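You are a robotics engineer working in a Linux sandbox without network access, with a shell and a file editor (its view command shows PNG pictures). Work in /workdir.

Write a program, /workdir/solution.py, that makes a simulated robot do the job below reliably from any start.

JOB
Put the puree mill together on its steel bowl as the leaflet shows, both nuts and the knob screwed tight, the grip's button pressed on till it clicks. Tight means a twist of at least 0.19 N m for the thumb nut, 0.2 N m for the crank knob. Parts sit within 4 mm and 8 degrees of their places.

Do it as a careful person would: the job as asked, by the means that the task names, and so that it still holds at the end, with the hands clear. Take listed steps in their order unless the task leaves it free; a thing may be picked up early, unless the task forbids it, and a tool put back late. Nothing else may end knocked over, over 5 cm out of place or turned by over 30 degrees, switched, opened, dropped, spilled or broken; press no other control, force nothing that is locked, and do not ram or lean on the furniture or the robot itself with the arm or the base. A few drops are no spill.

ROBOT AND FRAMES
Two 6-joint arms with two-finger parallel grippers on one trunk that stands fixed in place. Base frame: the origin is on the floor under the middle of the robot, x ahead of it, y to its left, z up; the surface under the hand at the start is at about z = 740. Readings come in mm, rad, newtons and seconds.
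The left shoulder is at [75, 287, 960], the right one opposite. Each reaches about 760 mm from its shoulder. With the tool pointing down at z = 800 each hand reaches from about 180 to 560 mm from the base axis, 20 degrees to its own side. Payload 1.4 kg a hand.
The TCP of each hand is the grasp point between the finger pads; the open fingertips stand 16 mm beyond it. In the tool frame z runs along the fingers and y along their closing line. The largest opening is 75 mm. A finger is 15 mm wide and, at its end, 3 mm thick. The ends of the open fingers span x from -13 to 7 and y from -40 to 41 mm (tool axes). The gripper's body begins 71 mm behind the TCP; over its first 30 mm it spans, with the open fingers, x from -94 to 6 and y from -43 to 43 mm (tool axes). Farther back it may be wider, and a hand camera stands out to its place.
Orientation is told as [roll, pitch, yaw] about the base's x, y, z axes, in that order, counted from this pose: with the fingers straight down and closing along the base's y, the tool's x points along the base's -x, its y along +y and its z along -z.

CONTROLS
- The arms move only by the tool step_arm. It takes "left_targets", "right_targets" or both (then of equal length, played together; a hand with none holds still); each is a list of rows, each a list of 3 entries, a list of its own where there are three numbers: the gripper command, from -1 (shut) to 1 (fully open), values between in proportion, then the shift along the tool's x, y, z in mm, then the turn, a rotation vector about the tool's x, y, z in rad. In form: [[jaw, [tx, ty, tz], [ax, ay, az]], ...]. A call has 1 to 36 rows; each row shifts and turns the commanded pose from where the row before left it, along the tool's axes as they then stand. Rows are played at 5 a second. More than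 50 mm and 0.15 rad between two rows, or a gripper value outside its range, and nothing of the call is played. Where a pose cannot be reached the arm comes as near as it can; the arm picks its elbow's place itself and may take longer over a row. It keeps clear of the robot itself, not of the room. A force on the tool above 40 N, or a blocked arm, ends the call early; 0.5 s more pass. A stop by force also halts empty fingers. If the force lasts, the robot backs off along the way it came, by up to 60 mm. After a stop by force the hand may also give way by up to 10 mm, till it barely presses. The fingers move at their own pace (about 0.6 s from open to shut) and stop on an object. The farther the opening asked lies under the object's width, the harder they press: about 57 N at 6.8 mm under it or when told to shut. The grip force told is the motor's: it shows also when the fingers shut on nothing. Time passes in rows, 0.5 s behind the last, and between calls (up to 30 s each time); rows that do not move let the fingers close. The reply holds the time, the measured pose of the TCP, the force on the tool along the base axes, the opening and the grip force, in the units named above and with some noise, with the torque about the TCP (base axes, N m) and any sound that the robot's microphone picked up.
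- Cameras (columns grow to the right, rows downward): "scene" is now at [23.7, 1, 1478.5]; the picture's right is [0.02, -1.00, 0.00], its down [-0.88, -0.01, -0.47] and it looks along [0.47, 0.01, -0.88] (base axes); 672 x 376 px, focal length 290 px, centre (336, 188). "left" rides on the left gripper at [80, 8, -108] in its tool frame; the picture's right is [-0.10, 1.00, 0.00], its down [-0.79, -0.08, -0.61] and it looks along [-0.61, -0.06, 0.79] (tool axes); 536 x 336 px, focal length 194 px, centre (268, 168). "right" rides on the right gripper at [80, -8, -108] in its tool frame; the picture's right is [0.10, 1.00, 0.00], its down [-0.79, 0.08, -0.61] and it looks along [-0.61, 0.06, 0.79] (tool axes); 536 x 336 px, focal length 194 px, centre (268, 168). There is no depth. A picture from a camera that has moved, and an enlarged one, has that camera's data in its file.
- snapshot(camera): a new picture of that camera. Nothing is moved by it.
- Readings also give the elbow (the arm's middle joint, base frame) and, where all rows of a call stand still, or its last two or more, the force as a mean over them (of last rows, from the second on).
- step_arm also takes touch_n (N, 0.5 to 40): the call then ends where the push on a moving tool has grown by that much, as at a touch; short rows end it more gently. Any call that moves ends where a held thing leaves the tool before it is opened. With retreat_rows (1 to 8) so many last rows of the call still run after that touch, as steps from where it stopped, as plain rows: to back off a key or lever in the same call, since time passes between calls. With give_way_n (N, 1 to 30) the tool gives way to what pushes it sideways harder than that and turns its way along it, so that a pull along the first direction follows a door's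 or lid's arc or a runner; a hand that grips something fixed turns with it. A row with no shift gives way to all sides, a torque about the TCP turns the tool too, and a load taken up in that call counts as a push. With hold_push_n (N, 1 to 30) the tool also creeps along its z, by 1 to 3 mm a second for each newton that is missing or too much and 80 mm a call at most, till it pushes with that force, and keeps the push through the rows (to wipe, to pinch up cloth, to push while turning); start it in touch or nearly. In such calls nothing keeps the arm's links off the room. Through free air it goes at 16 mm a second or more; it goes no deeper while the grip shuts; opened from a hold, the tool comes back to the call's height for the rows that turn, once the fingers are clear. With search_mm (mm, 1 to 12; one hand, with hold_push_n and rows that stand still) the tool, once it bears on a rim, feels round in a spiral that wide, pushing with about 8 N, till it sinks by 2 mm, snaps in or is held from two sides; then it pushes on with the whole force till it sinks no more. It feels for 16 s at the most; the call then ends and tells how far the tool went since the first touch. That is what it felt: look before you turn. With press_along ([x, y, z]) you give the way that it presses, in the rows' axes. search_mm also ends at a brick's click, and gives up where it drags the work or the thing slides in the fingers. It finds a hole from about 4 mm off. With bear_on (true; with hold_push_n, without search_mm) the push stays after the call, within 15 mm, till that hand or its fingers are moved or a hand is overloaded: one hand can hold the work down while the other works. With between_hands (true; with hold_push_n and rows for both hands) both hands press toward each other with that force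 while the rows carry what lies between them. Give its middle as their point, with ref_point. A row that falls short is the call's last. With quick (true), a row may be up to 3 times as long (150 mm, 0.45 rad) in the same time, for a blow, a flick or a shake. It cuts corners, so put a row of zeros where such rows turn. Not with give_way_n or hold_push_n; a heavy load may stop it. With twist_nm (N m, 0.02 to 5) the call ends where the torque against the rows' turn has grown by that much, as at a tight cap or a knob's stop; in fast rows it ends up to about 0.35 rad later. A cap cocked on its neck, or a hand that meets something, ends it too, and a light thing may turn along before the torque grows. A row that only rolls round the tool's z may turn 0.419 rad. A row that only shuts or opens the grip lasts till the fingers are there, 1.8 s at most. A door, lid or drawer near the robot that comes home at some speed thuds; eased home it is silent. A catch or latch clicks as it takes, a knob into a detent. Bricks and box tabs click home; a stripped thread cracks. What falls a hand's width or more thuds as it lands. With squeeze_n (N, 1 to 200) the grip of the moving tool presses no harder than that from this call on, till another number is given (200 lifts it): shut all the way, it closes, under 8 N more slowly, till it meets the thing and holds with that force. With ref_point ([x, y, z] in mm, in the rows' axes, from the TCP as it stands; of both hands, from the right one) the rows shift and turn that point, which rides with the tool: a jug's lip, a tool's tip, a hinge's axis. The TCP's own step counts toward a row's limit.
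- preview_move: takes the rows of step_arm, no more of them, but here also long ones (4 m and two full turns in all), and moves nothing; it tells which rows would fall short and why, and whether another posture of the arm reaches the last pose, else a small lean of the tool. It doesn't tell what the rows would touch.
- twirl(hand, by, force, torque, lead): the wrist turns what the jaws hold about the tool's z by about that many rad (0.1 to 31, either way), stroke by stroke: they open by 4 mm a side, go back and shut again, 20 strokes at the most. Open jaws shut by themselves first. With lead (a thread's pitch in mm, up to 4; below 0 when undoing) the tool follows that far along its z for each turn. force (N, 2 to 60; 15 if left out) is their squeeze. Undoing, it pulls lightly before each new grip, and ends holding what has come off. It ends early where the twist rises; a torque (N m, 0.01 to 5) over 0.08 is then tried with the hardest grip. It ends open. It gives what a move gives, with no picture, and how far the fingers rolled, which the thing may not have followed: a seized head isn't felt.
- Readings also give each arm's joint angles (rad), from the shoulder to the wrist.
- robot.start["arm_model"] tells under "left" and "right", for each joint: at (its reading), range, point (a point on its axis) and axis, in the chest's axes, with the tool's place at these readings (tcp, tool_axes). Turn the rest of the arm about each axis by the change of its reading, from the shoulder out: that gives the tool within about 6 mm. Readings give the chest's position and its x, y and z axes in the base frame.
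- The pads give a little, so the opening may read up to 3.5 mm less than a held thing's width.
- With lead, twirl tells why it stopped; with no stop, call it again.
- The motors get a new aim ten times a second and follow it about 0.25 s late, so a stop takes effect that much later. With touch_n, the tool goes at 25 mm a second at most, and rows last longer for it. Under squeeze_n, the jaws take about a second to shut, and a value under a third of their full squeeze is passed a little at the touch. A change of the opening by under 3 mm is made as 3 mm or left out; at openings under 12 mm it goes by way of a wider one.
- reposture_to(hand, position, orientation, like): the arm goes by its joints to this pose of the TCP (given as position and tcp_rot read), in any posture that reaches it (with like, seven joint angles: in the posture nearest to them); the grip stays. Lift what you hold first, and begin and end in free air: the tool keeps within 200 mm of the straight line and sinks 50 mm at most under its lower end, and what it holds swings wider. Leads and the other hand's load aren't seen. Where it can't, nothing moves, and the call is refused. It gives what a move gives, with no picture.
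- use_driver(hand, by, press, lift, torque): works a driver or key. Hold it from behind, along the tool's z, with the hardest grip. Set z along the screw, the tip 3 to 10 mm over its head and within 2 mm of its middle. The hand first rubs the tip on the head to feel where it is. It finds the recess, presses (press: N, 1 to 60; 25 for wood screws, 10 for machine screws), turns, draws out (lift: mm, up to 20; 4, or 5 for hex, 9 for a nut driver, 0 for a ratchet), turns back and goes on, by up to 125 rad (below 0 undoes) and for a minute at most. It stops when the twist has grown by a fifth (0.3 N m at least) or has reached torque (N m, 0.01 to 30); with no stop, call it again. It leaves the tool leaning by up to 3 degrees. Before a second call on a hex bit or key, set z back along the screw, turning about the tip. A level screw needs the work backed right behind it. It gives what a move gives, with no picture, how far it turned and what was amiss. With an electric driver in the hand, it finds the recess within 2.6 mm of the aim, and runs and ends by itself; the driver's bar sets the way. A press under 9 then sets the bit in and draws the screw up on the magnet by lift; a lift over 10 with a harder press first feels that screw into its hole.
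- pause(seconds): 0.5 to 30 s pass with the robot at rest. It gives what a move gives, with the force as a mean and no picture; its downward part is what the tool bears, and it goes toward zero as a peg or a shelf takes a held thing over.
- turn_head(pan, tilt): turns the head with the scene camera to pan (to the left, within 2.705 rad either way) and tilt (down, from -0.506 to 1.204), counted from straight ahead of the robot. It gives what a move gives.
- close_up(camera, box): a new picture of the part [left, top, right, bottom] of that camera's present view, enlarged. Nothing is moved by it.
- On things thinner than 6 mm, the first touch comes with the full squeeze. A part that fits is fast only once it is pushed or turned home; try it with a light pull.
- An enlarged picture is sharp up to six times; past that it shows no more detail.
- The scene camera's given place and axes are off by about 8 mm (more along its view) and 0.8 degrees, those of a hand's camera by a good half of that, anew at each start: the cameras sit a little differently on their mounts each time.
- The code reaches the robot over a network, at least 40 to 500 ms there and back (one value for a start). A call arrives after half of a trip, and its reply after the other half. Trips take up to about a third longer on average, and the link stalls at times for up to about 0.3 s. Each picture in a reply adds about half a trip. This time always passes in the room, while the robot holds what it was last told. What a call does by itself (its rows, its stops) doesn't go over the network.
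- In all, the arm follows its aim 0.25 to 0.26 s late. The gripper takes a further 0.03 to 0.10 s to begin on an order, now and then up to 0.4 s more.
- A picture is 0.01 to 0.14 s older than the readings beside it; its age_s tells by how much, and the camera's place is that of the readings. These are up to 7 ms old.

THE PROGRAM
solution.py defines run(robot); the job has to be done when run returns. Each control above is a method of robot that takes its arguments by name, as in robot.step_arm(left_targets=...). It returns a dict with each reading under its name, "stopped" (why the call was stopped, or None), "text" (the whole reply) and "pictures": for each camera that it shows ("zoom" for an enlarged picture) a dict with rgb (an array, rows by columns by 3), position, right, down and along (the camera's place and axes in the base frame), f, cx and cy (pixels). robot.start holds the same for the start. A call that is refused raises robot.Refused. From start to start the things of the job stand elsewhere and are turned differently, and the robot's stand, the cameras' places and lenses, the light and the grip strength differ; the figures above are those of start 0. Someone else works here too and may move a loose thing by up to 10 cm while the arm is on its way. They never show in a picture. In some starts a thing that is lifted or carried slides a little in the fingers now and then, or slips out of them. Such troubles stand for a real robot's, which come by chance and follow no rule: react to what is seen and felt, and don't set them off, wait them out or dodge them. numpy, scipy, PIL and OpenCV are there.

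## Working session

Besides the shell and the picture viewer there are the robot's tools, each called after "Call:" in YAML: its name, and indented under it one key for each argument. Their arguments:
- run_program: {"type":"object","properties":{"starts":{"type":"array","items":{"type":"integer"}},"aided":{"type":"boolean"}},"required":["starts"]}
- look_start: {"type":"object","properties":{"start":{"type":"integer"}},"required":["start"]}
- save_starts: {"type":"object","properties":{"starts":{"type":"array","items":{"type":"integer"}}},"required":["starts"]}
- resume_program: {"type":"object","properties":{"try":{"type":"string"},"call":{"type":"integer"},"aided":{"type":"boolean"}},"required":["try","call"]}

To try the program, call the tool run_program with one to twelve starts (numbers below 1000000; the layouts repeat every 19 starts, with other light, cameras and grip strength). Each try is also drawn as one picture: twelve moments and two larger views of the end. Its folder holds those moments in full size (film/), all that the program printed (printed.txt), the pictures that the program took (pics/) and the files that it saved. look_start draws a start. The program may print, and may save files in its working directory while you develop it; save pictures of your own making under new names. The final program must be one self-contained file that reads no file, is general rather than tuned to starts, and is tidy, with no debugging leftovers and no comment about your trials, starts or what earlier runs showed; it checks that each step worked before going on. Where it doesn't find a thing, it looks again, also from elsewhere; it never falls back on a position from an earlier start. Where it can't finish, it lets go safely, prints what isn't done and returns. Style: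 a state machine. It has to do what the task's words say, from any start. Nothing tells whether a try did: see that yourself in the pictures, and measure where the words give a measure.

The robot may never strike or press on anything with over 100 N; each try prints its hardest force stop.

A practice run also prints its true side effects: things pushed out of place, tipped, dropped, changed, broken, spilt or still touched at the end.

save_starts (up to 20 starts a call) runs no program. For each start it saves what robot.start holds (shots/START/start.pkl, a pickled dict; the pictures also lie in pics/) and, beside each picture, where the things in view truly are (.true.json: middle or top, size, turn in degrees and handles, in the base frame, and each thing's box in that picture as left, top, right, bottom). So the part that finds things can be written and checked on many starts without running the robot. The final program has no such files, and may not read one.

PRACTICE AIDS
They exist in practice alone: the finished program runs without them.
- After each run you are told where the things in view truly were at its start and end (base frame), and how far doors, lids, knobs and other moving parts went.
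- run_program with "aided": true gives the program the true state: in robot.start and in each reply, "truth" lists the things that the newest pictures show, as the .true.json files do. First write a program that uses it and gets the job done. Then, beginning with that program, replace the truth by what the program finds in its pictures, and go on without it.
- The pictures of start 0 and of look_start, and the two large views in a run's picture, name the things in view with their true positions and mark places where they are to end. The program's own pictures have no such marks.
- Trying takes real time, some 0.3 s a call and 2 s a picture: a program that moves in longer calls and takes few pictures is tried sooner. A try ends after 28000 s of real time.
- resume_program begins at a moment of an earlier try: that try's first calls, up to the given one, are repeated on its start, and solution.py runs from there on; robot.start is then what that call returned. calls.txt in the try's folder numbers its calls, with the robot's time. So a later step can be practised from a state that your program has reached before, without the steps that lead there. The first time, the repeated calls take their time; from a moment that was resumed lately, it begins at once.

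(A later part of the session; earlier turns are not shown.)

```bash
cd /workdir && wc -l src/*.py dev/*.py && cat src/10_geometry.py src/35_parts.py
```

```text
   124 src/10_geometry.py
   146 src/20_table.py
   126 src/30_shapes.py
   283 src/35_parts.py
   149 src/40_fit.py
   107 src/45_census.py
   279 src/50_arm.py
   276 src/60_bench.py
   220 src/70_plan.py
   173 src/80_skills.py
   233 src/90_machine.py
    38 dev/base.py
    12 dev/ed.py
    41 dev/lib.py
  2116 dev/mill.py
    49 dev/mock.py
    12 dev/prep.py
    15 dev/t1.py
    17 dev/why.py
  4416 total
"""Assembles the puree mill on its bowl.

The scene camera maps the table's speckle; each picture of a hand camera is
matched to that map, which tells where the hand truly is.  Parts are located by
fitting the edges of their shapes to the pictures.  Lengths are in mm, angles
in rad, and poses are 4 x 4 matrices in the frame of the table map.
"""
import collections
import enum
import functools
import itertools

import cv2
import numpy as np
from scipy import ndimage
from scipy.optimize import least_squares
from scipy.spatial.distance import cdist
from scipy.spatial.transform import Rotation

TABLE_Z = 740.0
UP = np.array([0.0, 0.0, 1.0])
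DEG = np.pi / 180
TOOL_DOWN = np.diag([-1.0, 1.0, -1.0])
FULL_OPENING = 75.0
SIDES = {"left": 1, "right": -1}


class Setback(Exception):
    """A step did not work out; the state machine decides how to go on."""


# ---------------------------------------------------------------- geometry

def frame(rotation=np.eye(3), position=(0, 0, 0)):
    pose = np.eye(4)
    pose[:3, :3] = rotation
    pose[:3, 3] = position
    return pose


def turn(rotvec):
    return cv2.Rodrigues(np.asarray(rotvec, float))[0]


def rotvec_of(rotation):
    return Rotation.from_matrix(rotation).as_rotvec()


def inverse(pose):
    return frame(pose[:3, :3].T, -pose[:3, :3].T @ pose[:3, 3])


def apply(pose, points):
    return np.asarray(points, float) @ pose[:3, :3].T + pose[:3, 3]


def upright(x, y, z=TABLE_Z, yaw=0.0):
    return frame(turn(UP * yaw), (x, y, z))


def spun(yaw):
    return frame(turn(UP * yaw))


def tool_pose(position, yaw=0.0, lean=0.0):
    """Fingers down, the camera looking toward yaw; lean swings the fingers that way."""
    return frame(turn(UP * yaw) @ turn([0, -lean, 0]) @ TOOL_DOWN, position)


def shifted(pose, shift):
    return frame(pose[:3, :3], pose[:3, 3] + shift)


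def backed(tool, distance):
    """The tool's pose drawn back along its fingers."""
    return shifted(tool, -distance * tool[:3, 2])


def nudged(pose, change):
    """The pose shifted by change[:3] and turned about its own origin by change[3:]."""
    return frame(turn(change[3:]) @ pose[:3, :3], pose[:3, 3] + change[:3])


def change_between(start, end):
    return np.r_[end[:3, 3] - start[:3, 3], rotvec_of(end[:3, :3] @ start[:3, :3].T)]


def yaw_of(pose):
    return np.arctan2(pose[1, 0] - pose[0, 1], pose[0, 0] + pose[1, 1])


def tilt_of(pose):
    return np.arccos(np.clip(pose[2, 2], -1, 1))


def bearing(vector):
    return np.arctan2(vector[1], vector[0])


def heading(angle):
    return np.array([np.cos(angle), np.sin(angle), 0.0])


def wrapped(angle, period=2 * np.pi):
    return (angle + period / 2) % period - period / 2


def norm(vectors):
    return np.linalg.norm(vectors, axis=-1)


def unit(vectors):
    return vectors / np.maximum(norm(vectors), 1e-9)[..., None]


def blurred(image, sigma):
    return cv2.GaussianBlur(image, (0, 0), sigma)


def peak_offset(before, at, after):
    """Where a parabola through three samples peaks, counted from the middle one."""
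    return 0.5 * (before - after) / np.minimum(before - 2 * at + after, -1e-9)


# ---------------------------------------------------------------- the mill's parts

STUD_X, PIN_X, REST_HEIGHT = 86.0, 50.0, 14.0
ALL_ROUND = np.arange(24) * 15 * DEG


def bowl_shape():
    shape = Shape().lathe([(0, 0), (63, 0), (66, 5), (66, 74), (63, 74), (63, 9), (59, 5), (0, 5)])
    return shape.rings((66, 74), (63, 74), (66, 5), (63, 0), (59, 5)).flank((66, 5), (66, 74))


def hopper_shape():
    shape = Shape().lathe([(47.8, 0), (59, 0), (61.6, 14.1), (67.1, 14.1), (67.1, 16.3), (62, 16.3), (72, 66),
                           (68.35, 66), (56.9, 3.1), (47.8, 3.1)])
    shape.rings((72, 66), (68.35, 66), (47.8, 3.1), (56.9, 3.1), (67.1, 14.1), (67.1, 16.3), (59, 0))
    for side in (1, -1):
        stud = (side * STUD_X, 0)
        shape.prism(side * rectangle(70, 100.6, -14.8, 14.8), 59, 65)
        shape.edge(side * np.array([(73, 14.8), (100.6, 14.8), (100.6, -14.8), (73, -14.8)]), 65)
        shape.lathe([(0, 65), (2.7, 65), (2.7, 84), (0, 84)], stud)
        shape.flank((2.7, 66), (2.7, 83.5), centre=stud).rings((2.25, 84), centre=stud)
    return shape.flank((62, 16.3), (72, 66))


def disc_shape():
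    shape = Shape().lathe([(0, 0), (56, 0), (56, 3), (6.1, 3), (6.1, 31), (4, 35), (0, 35)])
    return shape.rings((56, 3), (56, 0), (4, 35)).flank((6.1, 3), (6.1, 31), (4, 35))


def paddle_shape():
    sweep, square = 330 * DEG, rectangle(-3.85, 3.85, -3.85, 3.85)

    def rise(angles):
        return 1.4 + 24.6 * (angles / sweep) ** 2

    def blade(points):
        angles, radii = np.arctan2(points[:, 1], points[:, 0]) % (2 * np.pi), norm(points[:, :2])
        return np.max([radii - 53, np.abs(points[:, 2] + 0.8 - rise(angles)) - 0.8,
                       radii * np.minimum(angles - sweep, 2 * np.pi - angles)], axis=0)

    shape = Shape().lathe([(6.5, 0), (11, 0), (11, 37.8), (5.9, 37.8), (5.9, 71.5), (2.6, 71.5), (2.6, 95.9),
                           (0, 95.9), (0, 34), (6.5, 34)]).prism(square, 71.5, 82.8)
    shape.solids.append(blade)
    shape.rings((11, 37.8), (5.9, 37.8), (2.25, 95.9)).edge(square, 82.8).edge(square, 71.5)
    shape.flank((11, 26), (11, 37.8)).flank((5.9, 37.8), (5.9, 71.5)).flank((2.7, 83), (2.7, 95))
    for corner in square[:4]:
        shape.edge([(*corner, 71.5), (*corner, 82.8)])
    for angle in (0, sweep):
        shape.edge([18 * heading(angle)[:2], 53 * heading(angle)[:2]], rise(angle))
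    return shape.edge(ring_points(53, count=180, end=sweep), rise(np.linspace(0, sweep, 181)))


def spring_shape():
    shape = Shape().lathe([(7.5, 0), (9.1, 0), (9.1, 13.2), (7.5, 13.2)])
    return shape.rings((9.2, 13.0), (7.4, 13.0), (9.2, 1.2)).flank((9.2, 1.2), (9.2, 13.0))


def collar_shape():
    shape = Shape().lathe([(6.6, 0), (13, 0), (13, 6), (7.4, 6), (6.6, 5.2)])
    return shape.rings((13, 6), (13, 0), (6.6, 5.2), (6.6, 0.8)).flank((13, 0), (13, 6))


def nut_shape(radius):
    shape = Shape().lathe([(3.25, 0), (8, 0), (8, 4), (radius, 4), (radius, 14), (3.25, 14)])
    return shape.rings((radius, 14), (radius, 4), (3.25, 14)).flank((radius, 4), (radius, 14))


def bar_shape():
    outline = rectangle(-100, 100, -13, 13)
    holes = [ring_points(3.75, (STUD_X, 0)), ring_points(3.75, (-STUD_X, 0)), ring_points(6.45)]
    shape = Shape().prism(outline, 0, 6, holes)
    for line in (outline, *holes):
        shape.edge(line, 6).edge(line, 0)
    return shape


def rest_shape():
    shape = Shape().prism(rectangle(-50, 50, -6, 6), 0, 8)
    for x in (-50, 50):
        outline = rectangle(x - 5, x + 5, -24, 24)
        shape.prism(outline, 0, REST_HEIGHT).edge(outline, REST_HEIGHT)
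    return shape


def crank_shape():
    outline, square, pin = rectangle(-11.5, 61, -11, 11, 7.7), rectangle(-4.15, 4.15, -4.15, 4.15), (PIN_X, 0)
    shape = Shape().prism(outline, 0, 12, [square]).edge(outline, 12).edge(outline, 0).edge(square, 12)
    shape.lathe([(0, 12), (3.95, 12), (3.95, 46.3), (2.75, 46.3), (2.75, 54.4), (0, 54.4)], pin)
    shape.flank((3.95, 12), (3.95, 46.3), centre=pin).flank((2.75, 46.3), (2.75, 53.4), centre=pin)
    return shape.rings((3.95, 12), (3.5, 46.3), (2.2, 54.4), centre=pin)


def grip_shape():
    barrel = [(9.9, 0), (11.5, 8.5), (12.1, 17), (11.5, 25.5), (9.9, 33)]
    return Shape().lathe([(5.35, 0), *barrel, (5.35, 34)]).rings((9.9, 33), (9.9, 1), (5.35, 34)).flank(*barrel)


def button_shape():
    profile = [(8.45, 0), (8.45, 11), (5, 14)]
    return Shape().lathe([(3, 0), *profile, (0, 14), (0, 9), (3, 9)]).rings(*profile).flank(*profile)


def leaflet_shape():
    shape = Shape().prism([(-120, 0), (0, 265), (120, 0)], -210, 210, axes=(0, 2, 1))
    for foot in (-120, 120):
        shape.edge([(0, -210, 266), (foot, -210, 1), (foot, 210, 1), (0, 210, 266)], spacing=4)
    return shape


class Thing:
    """A thing on the table.

    period is the turn about its axis after which it looks the same, or 0 if it is round.  It shows its colour
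    between the heights given as face; upright steel only mirrors the table.
    """

    def __init__(self, name, shape, colour, period=0.0, face=(0, np.inf)):
        self.name, self.shape, self.colour, self.period = name, shape, colour, period
        self.radius, self.height = norm(shape.points[:, :2]).max(), shape.points[:, 2].max()
        self.face = shape.points[(shape.points[:, 2] >= face[0]) & (shape.points[:, 2] <= face[1])]
        self.pose = None
        self.mounted = False

    @property
    def body(self):
        return self.shape, self.pose

    def points(self, pose=None):
        return apply(self.pose if pose is None else pose, self.shape.points[::4])

    def matches(self, fit):
        return fit.seen > 50 and fit.score > (0.3 if self.colour == "steel" else 0.38)


class Part(Thing):
    """A part of the mill, with its row of STACK and of HANDLING."""

    def __init__(self, name, *looks, **more):
        super().__init__(name, *looks, **more)
        self.host, self.place, self.hover, self.entry, self.catch = STACK[name]
        self.width, self.span, self.tip_z, self.weight = HANDLING[name]
        self.threaded = name.endswith(("nut", "knob"))

    @property
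    def perched(self):
        """Whether it lies on the mill without being home."""
        return not self.mounted and self.pose is not None and self.pose[2, 3] > TABLE_Z + 40

    def grasps(self, lean):
        """Poses of the tool, in the part's frame, in which the fingers can close on it."""
        tip = np.array([PIN_X * (self.name == "crank"), 0, self.tip_z + 6 * abs(np.sin(lean))])
        if self.name == "bar":
            return [pinch(tip + (x, 0, 0), yaw, lean) for x in (-24, 24) for yaw in (0, np.pi)]
        if self.name in ("bowl", "hopper"):
            radius, top, slant = (64.5, 74, 0.0) if self.name == "bowl" else (70.2, 66, 10.5 * DEG)
            depth = top - self.tip_z
            pad_middle = 0.4 * depth * (np.tan(39 * DEG - lean) - np.tan(lean))
            rim = frame(turn([slant, 0, 0]), (0, -radius, top))
            sides = [rim @ pinch(-pad_middle * heading(yaw) - depth * UP, yaw, lean) for yaw in (0, np.pi)]
            return [spun(yaw) @ grasp for yaw in ALL_ROUND for grasp in sides
                    if self.name == "bowl" or abs(np.cos(yaw)) > 0.6]
        return [pinch(tip + 6 * np.sin(lean) * heading(yaw), yaw, lean) for yaw in ALL_ROUND]

    def approach(self, tool):
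        """The pose from which the open fingers go straight in to a grasp."""
        return backed(tool, (self.height - self.tip_z + 14) / -tool[2, 2])


def pinch(point, yaw, lean):
    """The tool's pose with its fingertips at the point."""
    return backed(tool_pose(point, yaw, lean), TIP_Z)


# The parts in the leaflet's order: what each sits on and where, and three heights above that place: at which it
# is lined up, at which it starts to go on, and at which a thread or a snap catches it.
STACK = {
    "bowl": (None, (0, 0, 0), 20, 0, 0),
    "hopper": ("bowl", (0, 0, 60), 35, 14, 0),
    "disc": ("hopper", (0, 0, 3.1), 85, 20, 0),
    "paddle": ("disc", (0, 0, 3), 85, 32, 0),
    "spring": ("paddle", (0, 0, 37.8), 74, 46, 0),
    "collar": ("paddle", (0, 0, 52.8), 59, 31, 0),
    "bar": ("hopper", (0, 0, 66), 50, 19, 0),
    "left nut": ("hopper", (STUD_X, 0, 72), 27, 12, 5.6),
    "right nut": ("hopper", (-STUD_X, 0, 72), 27, 12, 5.6),
    "crank": ("paddle", (0, 0, 71.5), 39, 24.4, 0),
    "knob": ("paddle", (0, 0, 83.5), 27, 12.4, 6.0),
    "grip": ("crank", (PIN_X, 0, 12), 56, 42.4, 0),
    "button": ("crank", (PIN_X, 0, 46.3), 22, 8, 3.0),
}

# The width between the fingers, the opening to take it with, how far down the fingertips go, and its weight in N.
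HANDLING = {
    "bowl": (5.5, 27, 44, 4.0),
    "hopper": (4.5, 26, 43, 1.6),
    "disc": (12, 28, 12, 0.7),
    "paddle": (12, 28, 46, 0.7),
    "spring": (18, 34, 3, 0),
    "collar": (25.5, 42, 1.3, 0),
    "bar": (26, 42, 1, 0.2),
    "left nut": (26, 42, 4, 0.3),
    "right nut": (26, 42, 4, 0.3),
    "crank": (8, 25, 22, 0.5),
    "knob": (30, 45, 4, 0),
    "grip": (24, 40, 8, 0),
    "button": (17, 33, 3, 0),
}


def make_things():
    """All that is on the table, the easiest to find first."""
    things = [Thing("leaflet", leaflet_shape(), "white", np.pi),
              Part("hopper", hopper_shape(), "white", np.pi),
              Part("bar", bar_shape(), "red", np.pi),
              Thing("rest", rest_shape(), "wood", np.pi),
              Part("bowl", bowl_shape(), "steel", face=(70, 80)),
              Part("disc", disc_shape(), "steel"),
              Part("paddle", paddle_shape(), "steel", 2 * np.pi, face=(0, 27)),
              Part("crank", crank_shape(), "steel", 2 * np.pi, face=(0, 13)),
              Part("left nut", nut_shape(13), "brass"),
              Part("right nut", nut_shape(13), "brass"),
              Part("knob", nut_shape(15), "black"),
              Part("collar", collar_shape(), "black"),
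              Part("grip", grip_shape(), "wood"),
              Part("button", button_shape(), "red"),
              Part("spring", spring_shape(), "steel")]
    return {thing.name: thing for thing in things}


# ---------------------------------------------------------------- the gripper

TIP_Z = 16.0
FINGER_LEVELS = [-70, -52, -46, -32, -24, -18, -11.3, -4, TIP_Z]
FINGER_BACKS = [-96, -96, -80, -53, -42.5, -36, -29.3, -22.35, -6.2]
FINGER_DEPTHS = [33, 33, 30, 16.3, 12.8, 10.3, 7.5, 6.1, 2.4]


def finger_shape():
    """One finger, its pad in the plane y = 0."""

    def distance(points):
        x, y, z = points.T
        return np.max([x - 6, 0.75 * (np.interp(z, FINGER_LEVELS, FINGER_BACKS) - x), -y,
                       0.9 * (y - np.interp(z, FINGER_LEVELS, FINGER_DEPTHS)), z - TIP_Z, -70 - z], axis=0)

    shape = Shape().edge([(6, 2.6, 15), (6, 7.5, -11.3), (6, 10.3, -18), (6, 16.3, -32)], spacing=0.7)
    shape.edge([(5.6, 0.4, 15.6), (5.6, 2.2, 15.6)], spacing=0.25)
    shape.edge([(4.5, 0, 16), (-6.2, 0.08, 16), (-22.35, 0.2, -4), (-42.5, 1.9, -24)], spacing=0.9)
    shape.solids.append(distance)
    return shape


FINGER = finger_shape()
PALM = Shape().prism(rectangle(-96, 6, -46, 46), -88, -59).lathe([(0, -200), (29, -200), (29, -88), (0, -88)], (-44, 0))


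def trunk_shape():
    plate = rectangle(-20, 163, -435, 435)
    shape = Shape().prism(plate, TABLE_Z, 858).edge(plate, 858, spacing=10)
    for side in SIDES.values():
        shape.lathe([(0, 858), (50, 858), (50, 1000), (0, 1000)], (60, 300 * side))
    return shape


TRUNK = trunk_shape(), np.eye(4)


def fingers_at(opening):
    return [(FINGER, frame(np.diag([1, side, 1]), (0, side * opening / 2, 0))) for side in (1, -1)]


@functools.lru_cache(maxsize=None)
def hand_balls(opening):
    """The hand with its camera as rows of x, y, z and radius in the tool's frame."""
    balls = [(x, y, -74, 17) for x in (-82, -57, -32, -7) for y in (-32, -11, 11, 32)]
    balls += [(-44, 0, z, 36) for z in (-110, -140, -170)] + [(x, 0, -119, 14) for x in (10, 35, 60)] + [(88, 0, -119, 22)]
    for z in (16, 12, 7, 1, -5, -12, -20, -28, -36, -44, -52, -64):
        back, depth = np.interp(z, FINGER_LEVELS, FINGER_BACKS), np.interp(z, FINGER_LEVELS, FINGER_DEPTHS)
        balls += [(x, side * (opening / 2 + y), z, (TIP_Z - z) / 16)
                  for x in np.linspace(back, 6, int((6 - back) / 11) + 2) for y in (0, depth) for side in (1, -1)]
    return np.array(balls, float)
```

```bash
cd /workdir && cat src/50_arm.py
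```

```text
# ---------------------------------------------------------------- the arms

class Kinematics:
    """Closed-form joint angles of an arm, from the model that the robot gives."""

    STIFFNESS = np.array([80, 80, 80, 11.5, 15, 10]) * 1e3

    def __init__(self, model, chest):
        points, axes = np.array(model["point"]) + chest, np.array(model["axis"])
        tool = frame(np.array(model["tool_axes"]).T, np.array(model["tcp"]) + chest)
        self.limits = np.array(model["range"])[[0, 1, 3, 4, 5, 6]]
        self.base = points[0] * (1, 1, 0)
        wrist = points[6] + axes[6] * ((points[5] - points[6]) @ axes[6])
        self.wrist_in_tool = apply(inverse(tool), wrist)
        outward = np.cross(axes[1], UP)
        chain = [complex((p - self.base) @ outward, p[2]) for p in (points[1], points[3], points[4], wrist)]
        self.shoulder = chain[0]
        self.lengths = np.abs(np.diff(chain))
        self.signs = np.sign([axes[0, 2], -1, -1, -1, axes[5] @ outward, axes[6] @ tool[:3, 2]])
        self.zero = np.zeros(6)
        self.zero = np.array(model["at"])[[0, 1, 3, 4, 5, 6]] - self.solve(tool)[0]

    def solve(self, pose):
        """Joint angles, points on the joints' axes and those axes; None where the arm is too short."""
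        wrist = apply(pose, self.wrist_in_tool)
        azimuth = bearing(wrist - self.base)
        outward, across = heading(azimuth), heading(azimuth + np.pi / 2)
        along = pose[:3, 2]
        pitch = np.arctan2(along @ outward, -along[2]) - np.pi / 2
        upper, fore, neck = self.lengths
        knuckle = complex((wrist - self.base) @ outward, wrist[2]) - neck * np.exp(1j * pitch)
        line = knuckle - self.shoulder
        cosine = (abs(line) ** 2 + upper ** 2 - fore ** 2) / (2 * abs(line) * upper)
        if abs(cosine) >= 1:
            return None
        raised = np.angle(line) + np.arccos(cosine)
        elbow = self.shoulder + upper * np.exp(1j * raised)
        slope = np.angle(knuckle - elbow)
        swing_axis = unit(np.cross(along, across))
        roll = np.arctan2(-pose[:3, 1] @ swing_axis, pose[:3, 0] @ swing_axis)
        angles = [azimuth, raised, slope - raised, pitch - slope, np.arcsin(along @ across), wrapped(roll + np.pi)]
        points = [self.base + outward * p.real + UP * p.imag for p in (self.shoulder, elbow, knuckle)]
        return (self.zero + self.signs * angles, np.array([self.base, *points, wrist, wrist]),
                np.array([UP, across, across, across, swing_axis, along]))

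    def joint_axes(self, pose):
        """Points on the joints' axes and those axes, at the pose or as near to it as the arm gets."""
        while (solved := self.solve(pose)) is None:
            pose = shifted(pose, 0.05 * (self.base + (300, 0, 900) - pose[:3, 3]))
        return solved[1:]

    def give(self, pose, point, load):
        """The change of the pose as the soft joints bend under a load that pulls down at the point."""
        points, axes = self.joint_axes(pose)
        bends = -load * np.cross(axes, point - points)[:, 2] / self.STIFFNESS
        return bends @ np.hstack([np.cross(axes, pose[:3, 3] - points), axes])

    def roll(self, pose):
        """How far the hand is turned from looking straight away from the shoulder."""
        return wrapped(yaw_of(pose[:3, :3] @ TOOL_DOWN) - bearing(pose[:3, 3] - self.base))

    def to_polar(self, pose):
        """The pose as numbers that can be blended without winding the wrist up."""
        offset, level = pose[:3, 3] - self.base, pose[:3, :3] @ TOOL_DOWN
        return np.r_[norm(offset[:2]), bearing(offset), offset[2], self.roll(pose), rotvec_of(turn(-UP * yaw_of(level)) @ level)]

    def from_polar(self, polar):
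        radius, azimuth, z, roll, *tilt = polar
        return frame(turn(UP * (azimuth + roll)) @ turn(tilt) @ TOOL_DOWN, self.base + radius * heading(azimuth) + z * UP)

    def sweep(self, start, end):
        """Poses about 20 mm apart on an arc round the shoulder."""
        first, last = self.to_polar(start), self.to_polar(end)
        count = int(norm((last - first) * (1, max(first[0], last[0]), 1, 120, 120, 120, 0)) / 20) + 1
        return [self.from_polar(polar) for polar in np.linspace(first, last, count + 1)[1:]]

    def balls(self, pose):
        """The wrist and the forearm as rows of x, y, z and radius."""
        solved = self.solve(pose)
        if solved is None:
            return np.array([[*apply(pose, self.wrist_in_tool), 90]])
        (_, _, elbow, knuckle, wrist, _), axes = solved[1:]
        outward = axes[4] * np.sign(axes[4] @ (np.cross(axes[1], UP) + UP))
        centres = [*np.linspace(elbow, knuckle, 6), wrist, wrist + 55 * outward]
        return np.column_stack([centres, np.full(len(centres), 45)])

    def slack(self, pose):
        """How far the joints stay from their limits at this pose; below 0 it is out of reach."""
        solved = self.solve(pose)
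        if solved is None:
            return -1.0
        stretch = self.lengths[:2].sum() - norm(solved[1][3] - solved[1][1])
        return min(np.min(solved[0] - self.limits[:, 0]), np.min(self.limits[:, 1] - solved[0]), (stretch - 6) / 60)


class PoseError:
    """Learns how the hand's true pose differs from the pose that its motors read."""

    NOISE = np.array([1.0, 1.0, 1.0, 0.004, 0.004, 0.004])

    def __init__(self, kinematics):
        self.kinematics = kinematics
        self.samples = []
        self.weights = None

    def basis(self, read):
        """Columns: the change of pose that each likely cause would bring, at its likely size."""
        points, axes = self.kinematics.joint_axes(read)
        none, columns = np.zeros(3), []
        for sweep, axis in zip(np.cross(axes, read[:3, 3] - points), axes):
            columns += [0.015 * np.r_[sweep, axis], 0.04 * np.r_[none, axis], 3e-5 * sweep[2] * np.r_[sweep, axis]]
        for axis in (*np.eye(3), *read[:3, :3].T, axes[1], np.cross(axes[1], UP), axes[4]):
            columns += [np.r_[4 * axis, none], np.r_[none, 0.004 * axis]]
        for axis in axes[3:5]:
            columns.append(np.r_[2 * np.cross(axis, read[:3, 0]), none])
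        return np.array(columns).T

    def learn(self, read, true):
        self.samples = [s for s in self.samples if self.nearness(s[0], read) < 0.95]
        self.samples.append((read, self.basis(read), change_between(read, true)))
        rows = np.vstack([basis / self.NOISE[:, None] for _, basis, _ in self.samples])
        values = np.concatenate([error / self.NOISE for _, _, error in self.samples])
        self.weights = np.linalg.solve(rows.T @ rows + np.eye(rows.shape[1]), rows.T @ values)

    @staticmethod
    def nearness(one, other):
        change = change_between(one, other)
        return np.exp(-(norm(change[:3]) / 200) ** 2 - (norm(change[3:]) / 1.0) ** 2)

    def at(self, read):
        if not self.samples:
            return np.zeros(6)
        last, basis, error = self.samples[-1]
        return self.basis(read) @ self.weights + self.nearness(last, read) * (error - basis @ self.weights)

    def true_pose(self, read):
        return nudged(read, self.at(read))

    def read_pose(self, true):
        read = true
        for _ in range(3):
            read = nudged(true, -self.at(read))
        return read


def tremble(row):
    return heading(1.5 * row) + 1.3 * np.sin(1.5 * row + 1) * UP


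class Arm:
    """One arm with its gripper and camera, moved by true poses."""

    def __init__(self, robot, side):
        self.robot, self.side = robot, side
        self.reply = robot.start
        self.kinematics = Kinematics(robot.start["arm_model"][side], robot.start["chest position"])
        self.error = PoseError(self.kinematics)
        self.command = self.read
        self.opening = FULL_OPENING
        self.sag = np.zeros(6)
        self.held = self.hold = None
        self.load = 0.0
        self.mount = inverse(self.read) @ View(robot.start["pictures"][side]).told_pose

    def reading(self, name):
        return np.array(self.reply[f"{self.side}_{name}"])

    @property
    def read(self):
        rotation = Rotation.from_euler("xyz", self.reading("tcp_rot")).as_matrix()
        return frame(rotation @ TOOL_DOWN, self.reading("position"))

    @property
    def pose(self):
        return self.error.true_pose(self.read)

    @property
    def bodies(self):
        pose = self.pose
        return [(PALM, pose)] + [(shape, pose @ place) for shape, place in fingers_at(self.reading("gripper_width"))]

    def balls(self, pose, opening):
        hand = hand_balls(int(np.ceil(opening)))
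        return np.vstack([np.column_stack([apply(pose, hand[:, :3]), hand[:, 3]]), self.kinematics.balls(pose)])

    def loaded_balls(self, pose):
        balls = [self.balls(pose, max(self.opening, self.reading("gripper_width")))]
        if self.held:
            balls.append(np.pad(self.held.points(pose @ self.hold), ((0, 0), (0, 1)), constant_values=self.held.radius / 8))
        return np.vstack(balls)

    def droop(self, pose):
        return self.kinematics.give(pose, (pose @ self.hold)[:3, 3], self.load) if self.load else np.zeros(6)

    def slack(self, pose):
        return self.kinematics.slack(nudged(pose, -self.error.at(pose) - self.droop(pose)))

    def within_reach(self, pose):
        """The pose, drawn in and leant toward the shoulder as far as it has to be."""
        inward = unit((self.kinematics.base - pose[:3, 3]) * (1, 1, 0))
        poses = (nudged(pose, steps * np.r_[8 * inward, 2 * DEG * np.cross(UP, inward)]) for steps in range(25))
        return next((nearer for nearer in poses if self.slack(nearer) > 0.05), pose)

    def command_for(self, pose):
        return nudged(self.error.read_pose(pose), -self.sag - self.droop(pose))

    def rows_through(self, commands, pace, spin=0.13):
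        """Rows that lead the commanded pose through the given ones, and the pose after each row."""
        rows, poses, last = [], [], self.command
        jaw = float(np.clip(2 * self.opening / FULL_OPENING - 1, -1, 1))
        for command in commands:
            change = change_between(last, command)
            count = int(max(1, np.ceil(norm(change[:3]) / pace), np.ceil(norm(change[3:]) / spin)))
            for _ in range(count):
                back = last[:3, :3].T
                rows.append([jaw, (back @ change[:3] / count).tolist(), (back @ change[3:] / count).tolist()])
                last = nudged(last, change / count)
                poses.append(last)
        return rows, poses

    def play(self, commands, pace=40.0, spin=0.13, **options):
        """Leads the commanded pose through the given ones; returns whether a twist that was asked for stopped it."""
        rows, poses = self.rows_through(commands, pace, spin)
        for first in range(0, len(rows), 36):
            self.reply = self.robot.step_arm(**{f"{self.side}_targets": rows[first:first + 36]}, **options)
            self.command = poses[first:first + 36][-1]
            stopped = self.reply["stopped"]
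            if stopped or "out of reach" in self.reply["text"]:
                self.command = self.read
                if not (stopped and "twist_nm" in options):
                    raise Setback(f"the {self.side} arm stopped: {stopped or 'out of reach'}")
                return True
        return False

    def set_jaws(self, opening):
        self.opening = opening
        self.play([self.command])

    def grips(self, width):
        return abs(self.reading("gripper_width") + 1 - width) < 2.5 and self.reading("gripper_force") > 8

    def move(self, *poses, **options):
        return self.play([self.command_for(pose) for pose in poses], **options)

    def shake_to(self, *poses, **options):
        """Ends a move with a fading tremble, which frees the joints from their friction."""
        commands = [self.command_for(pose) for pose in poses]
        self.play(commands + [shifted(commands[-1], (4 - row / 4) * tremble(row)) for row in range(17)], **options)
        self.sag = change_between(self.command, self.read) - self.droop(self.read)

    def look(self, table):
        """A picture from the hand; where it shows enough table, the hand's true pose is learnt."""
        view = View(self.robot.snapshot(camera=self.side)["pictures"][self.side], self.pose @ self.mount)
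        view.matched = (self.error.samples and table.locate(view, 14)) or table.locate(view, 60)
        if view.matched:
            self.error.learn(self.read, view.pose @ inverse(self.mount))
        return view

    def find_fingers(self, wide):
        """Corrects the camera's place on the hand by where it sees the fingers."""
        fingers = fingers_at(self.reading("gripper_width"))
        rough = Fit(fingers, wide.pose @ inverse(self.mount), [wide], (7, 5, 8, 0, 0, 0))
        tips = np.vstack([apply(rough.pose @ place, shape.points[shape.points[:, 2] > -15]) for shape, place in fingers])
        fine = Fit(fingers, rough.pose, [close_up(self.robot, self.side, wide, tips), wide], (2, 2, 2, 0.003, 0.003, 0.003))
        trace("fingers", self.side, change_between(self.mount, inverse(fine.pose) @ wide.pose), fine.score)
        if fine.score > 0.6:
            self.mount = inverse(fine.pose) @ wide.pose


def close_up(robot, camera, wide, points, border=6.0):
    """An enlarged picture of the part of a wide view that holds the points."""
    pixels = wide.project(points)
    low, high = pixels.min(axis=0) - border, pixels.max(axis=0) + border
    size = np.ceil(wide.size * np.clip(np.max((high - low) / wide.size), 1 / 6, 0.9))
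    corner = np.clip(np.round((low + high - size) / 2), 0, wide.size - size)
    box = [int(v) for v in (*corner, *(corner + size))]
    return View(robot.close_up(camera=camera, box=box)["pictures"]["zoom"], wide.pose)
```

```bash
cd /workdir && cat src/60_bench.py
```

```text
# ---------------------------------------------------------------- the bench: what is where, and how to get there

def room(balls, bodies):
    """The least gap between the balls and the bodies or the trunk, counted up to 40 mm."""
    centres, radii = balls[:, :3], balls[:, 3]
    gap = 40.0
    for shape, pose in (*bodies, TRUNK):
        near = norm(centres - pose[:3, 3]) - radii < shape.reach + gap
        if near.any():
            gap = min(gap, np.min(clearance(centres[near], [(shape, pose)]) - radii[near]))
    return gap


def gap_between(balls, others):
    return np.min(cdist(balls[:, :3], others[:, :3]) - balls[:, 3:] - others[:, 3])


def park_pose(arm):
    return tool_pose((120, 530 * SIDES[arm.side], 1000), 70 * DEG * SIDES[arm.side])


class Bench:
    """The robot's picture of the table and the things on it."""

    def __init__(self, robot):
        self.robot = robot
        self.arms = [Arm(robot, side) for side in SIDES]
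        self.things = make_things()
        self.parts = [self.things[name] for name in STACK]
        self.scene = self.tiles = self.table = self.top = None

    def other(self, arm):
        return self.arms[arm is self.arms[0]]

    def standing(self, *left_out):
        carried = [arm.held for arm in self.arms]
        return [thing for thing in self.things.values() if thing.pose is not None and thing not in (*left_out, *carried)]

    def bodies(self, *left_out):
        return [thing.body for thing in self.standing(*left_out)]

    @property
    def mill(self):
        return [part for part in self.parts if part.mounted]

    # ------------------------------------------------------------ calibration

    def picture_scene(self):
        picture = self.robot.snapshot(camera="scene")["pictures"]["scene"]
        self.scene = View(picture, self.scene and self.scene.pose)
        self.tiles = [close_up(self.robot, "scene", self.scene,
                               [(x + dx, y + dy, TABLE_Z) for dx in (0, 300) for dy in (0, 460)], border=2)
                      for x in (150, 450) for y in (-690, -230, 230)]

    def map_table(self):
        """Maps the table from the scene camera and levels that map by pictures from the hands, which it returns."""
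        for arm in self.arms:
            arm.move(tool_pose((260, 400 * SIDES[arm.side], 1000)), park_pose(arm))
        self.robot.turn_head(pan=0.0, tilt=1.05)
        self.picture_scene()
        self.table = TableMap(self.tiles)
        sights = []
        for arm in self.arms:
            for y, yaw in ((420, 10 * DEG), (200, -20 * DEG)):
                arm.move(tool_pose((380, y * SIDES[arm.side], 930), yaw * SIDES[arm.side]))
                view = arm.look(self.table)
                arm.find_fingers(view)
                if view.matched:
                    sights.append((arm, arm.read, view, self.scene.project(view.matched[1])))
            arm.move(tool_pose((260, 400 * SIDES[arm.side], 1000)))
        if not sights:
            raise Setback("the hands' cameras don't recognise the table")

        def misses(x):
            scene_pose = nudged(self.scene.pose, np.r_[0, 0, 0, x[:2], 0])
            return np.concatenate([(view.project(self.scene.on_level(pixels, pose=scene_pose), nudged(view.pose, change))
                                    - view.matched[0]).ravel()
                                   for (_, _, view, pixels), change in zip(sights, x[2:].reshape(-1, 6))])

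        x = least_squares(misses, np.zeros(2 + 6 * len(sights)), x_scale="jac").x
        for (_, _, view, _), change in zip(sights, x[2:].reshape(-1, 6)):
            view.pose = nudged(view.pose, change)
        for view in (*self.tiles, self.scene):
            view.pose = nudged(view.pose, np.r_[0, 0, 0, x[:2], 0])
        return sights

    def adjust_map(self, sights):
        """Scales the map by the sizes of the large parts and shifts it to agree with the arms' readings."""
        overview = Overview(self.scene, self.tiles)
        large = [self.things[name] for name in ("leaflet", "hopper", "bar", "bowl", "disc")]
        self.take_stock(overview, large)
        fits = [self.fit(part, overview.views_of(part.points()), (8, 8, 12, 0, 0, 0.01))
                for part in large[1:] if part.pose is not None]
        for thing in self.things.values():
            thing.pose = None
        if len(fits) < 2:
            raise Setback("the mill's large parts are not in view")
        shrink = np.median([fit.change[2] for fit in fits]) / (self.scene.pose[2, 3] - TABLE_Z)
        foot = np.r_[self.scene.pose[:2, 3], TABLE_Z]
        offset = np.mean([read - view.pose @ inverse(arm.mount) for arm, read, view, _ in sights], axis=0)[:3, 3]
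        for view in (self.scene, *self.tiles, *(view for _, _, view, _ in sights)):
            view.pose = shifted(view.pose, shrink * (foot - view.pose[:3, 3]) + offset * (1, 1, 0))
        self.table = TableMap(self.tiles)
        for arm in self.arms:
            arm.error = PoseError(arm.kinematics)
        for arm, read, view, _ in sights:
            arm.error.learn(read, view.pose @ inverse(arm.mount))

    # ------------------------------------------------------------ finding

    def take_stock(self, overview, things):
        """Finds the things anew; one that is hidden from this camera stays where it was last seen."""
        former = {thing: thing.pose for thing in things}
        for body in (TRUNK, *self.bodies(*things)):
            overview.account_for(*body)
        for thing in things:
            thing.pose = self.find_bar(overview) if thing.name == "bar" else overview.find(thing)
            if thing.pose is None and former[thing] is not None and overview.hides(thing, former[thing]):
                thing.pose = former[thing]
            if thing.pose is not None:
                overview.account_for(*thing.body)
        left, right = self.things["left nut"], self.things["right nut"]
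        if all(nut.pose is not None and not (nut.mounted or nut.perched) for nut in (left, right)):
            right.pose, left.pose = sorted((left.pose, right.pose), key=lambda pose: pose[1, 3])

    def find_bar(self, overview):
        """The bar lies on its rest at first, and later maybe on the table."""
        bar, rest = self.things["bar"], self.things["rest"]
        pose = overview.find(bar, TABLE_Z + REST_HEIGHT)
        if pose is not None and rest.pose is None:
            rest.pose = shifted(pose, -REST_HEIGHT * UP)
            overview.account_for(*rest.body)
        return pose if pose is not None and clearance([pose[:3, 3]], [rest.body])[0] < 20 else overview.find(bar)

    def survey(self):
        """Finds all that lies on the table in the last pictures of the scene."""
        overview = Overview(self.scene, self.tiles)
        self.top = overview.top
        if self.mill:
            self.find_mill(overview)
        self.take_stock(overview, [thing for thing in self.things.values() if thing.name != "rest"
                                   and (not (thing.mounted or thing.perched) if thing in self.parts else thing.pose is None)])

    def fit_mill(self, views, spread):
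        base = self.mill[0].pose
        return Fit([(part.shape, inverse(base) @ part.pose) for part in self.mill], base, views, spread,
                   self.in_the_way(*self.mill))

    def find_mill(self, overview):
        points = np.vstack([part.points() for part in self.mill])
        for views, reach, swing in ((overview.views_of(points), 6, 0.05), (overview.tiles, 55, 0.25)):
            fit = self.fit_mill(views, (reach, reach, 0, 0, 0, swing * (len(self.mill) > 1)))
            if self.mill[0].matches(fit):
                for part in self.mill:
                    part.pose = fit.pose @ inverse(fit.guess) @ part.pose
                return

    # ------------------------------------------------------------ measuring

    def close_ups(self, arms, points):
        return [close_up(self.robot, arm.side, arm.look(self.table), points, border=9) for arm in arms]

    def in_the_way(self, *left_out):
        bodies = self.bodies(*left_out)
        for arm in self.arms:
            bodies += arm.bodies
            if arm.held and arm.held not in left_out:
                bodies.append((arm.held.shape, arm.pose @ arm.hold))
        return bodies

    def fit(self, part, views, spread):
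        spread = np.multiply(spread, (1, 1, 1, 1, 1, part.period > 0))
        return Fit([(part.shape, np.eye(4))], part.pose, views, spread, self.in_the_way(part))

    def measure(self, part, views, *spreads):
        """Corrects the part's pose, trying the wider spreads if the match is poor; returns whether it was seen."""
        fits = []
        for spread in spreads:
            if not fits or fits[-1].score < 0.5:
                fits.append(self.fit(part, views, spread))
        fit = max(fits, key=lambda one: one.score - 0.04 * fits.index(one))
        if not part.matches(fit):
            return False
        if part.mounted:
            for other in self.mill:
                rides = other.host == part.name
                other.pose = (fit.pose @ inverse(fit.guess) @ other.pose if rides
                              else shifted(other.pose, (fit.pose - fit.guess)[:3, 3] * (1, 1, 0)))
        part.pose = fit.pose
        return True

    def measure_hold(self, arm, views):
        """Corrects how the held part lies between the fingers; returns whether it was seen."""
        part, pads = arm.held, frame(position=(0, 0, 10))
        swivel = 0.04 if part.name in ("hopper", "crank", "paddle") else 0.012
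        for spread in ((2.2, 0.7, 2.2, 0.012, 0.05, swivel), (6, 1, 6, 0.015, 0.15, 2 * swivel)):
            fit = Fit([(part.shape, inverse(pads) @ arm.hold)], arm.pose @ pads, views, spread, self.in_the_way(part))
            if fit.score > 0.45:
                break
        if part.matches(fit):
            arm.hold = inverse(arm.pose) @ fit.pose @ inverse(pads) @ arm.hold
        return part.matches(fit)

    def locate_hand(self, arm):
        """Learns the hand's true pose from the table or, where it sees too little of that, from the mill."""
        view = arm.look(self.table)
        if not view.matched and len(self.mill) > 1:
            fit = self.fit_mill([view], (4, 4, 4, 0, 0, 0))
            if fit.seen > 200 and fit.score > 0.3:
                arm.error.learn(arm.read, fit.guess @ inverse(fit.pose) @ arm.pose)

    # ------------------------------------------------------------ moving

    def room_on_the_way(self, arm, pose):
        balls, other = arm.loaded_balls(pose), self.other(arm)
        return min(room(balls, self.bodies()), gap_between(balls, other.balls(other.read, other.opening)) - 10,
                   np.min(balls[:, 2] - balls[:, 3]) - TABLE_Z)

    def route(self, arm, goal):
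        """Poses that lead up, over and down to the goal with room to spare, or None."""
        start, kinematics = arm.pose, arm.kinematics
        ends = [(pose[:3, 3], min(self.room_on_the_way(arm, pose) - 2, 3)) for pose in (start, goal)]
        for rise, draw_in in itertools.product(range(0, 300, 35), (0, 90, 180)):
            level = max(start[2, 3], goal[2, 3]) + rise
            corners = [start]
            for pose, back in ((start, 0), (start, draw_in), (goal, draw_in), (goal, 0)):
                polar = kinematics.to_polar(pose)
                polar[0], polar[2] = max(polar[0] - back, min(polar[0], 240)), level
                corners.append(arm.within_reach(kinematics.from_polar(polar)))
            poses = [pose for a, b in zip(corners, [*corners[1:], goal]) if not np.allclose(a, b)
                     for pose in kinematics.sweep(a, b)]
            needs = [min(16, *(gap + 0.3 * max(norm(pose[:2, 3] - end[:2]) - 5, 0) for end, gap in ends))
                     for pose in poses]
            if all(self.room_on_the_way(arm, pose) > need for pose, need in zip(poses, needs)) \
                    and all(arm.slack(pose) > 0 for pose in poses):
                return poses[::-2][::-1] or [goal]
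        return None

    def make_way(self, arm, *poses):
        """Parks the other arm if it is near any of these poses."""
        other = self.other(arm)
        if any(gap_between(arm.loaded_balls(pose), other.balls(other.pose, other.opening)) < 15 for pose in poses):
            self.park(other)

    def travel(self, arm, goal, shake=False):
        self.make_way(arm, goal)
        poses = self.route(arm, goal)
        if poses is None:
            self.park(self.other(arm))
            poses = self.route(arm, goal)
        if poses is None:
            raise Setback(f"the {arm.side} arm finds no free way")
        (arm.shake_to if shake else arm.move)(*poses, pace=45)

    def park(self, arm):
        if norm(arm.pose[:3, 3] - park_pose(arm)[:3, 3]) > 50:
            poses = None if arm.held else self.route(arm, park_pose(arm))
            if poses is None:
                raise Setback(f"the {arm.side} arm cannot get out of the way")
            arm.move(*poses, pace=45)

    def settle(self, arm, goal, tolerance, tries=3):
        """Brings the hand to a goal close by, as judged by its camera."""
        for _ in range(tries):
            arm.shake_to(goal)
            self.locate_hand(arm)
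            miss = change_between(goal, arm.pose)
            trace("settle", miss)
            if norm(miss * (1, 1, 0.6, 40, 40, 40)) < tolerance:
                return


def trace(*words):
    print(*words)
```

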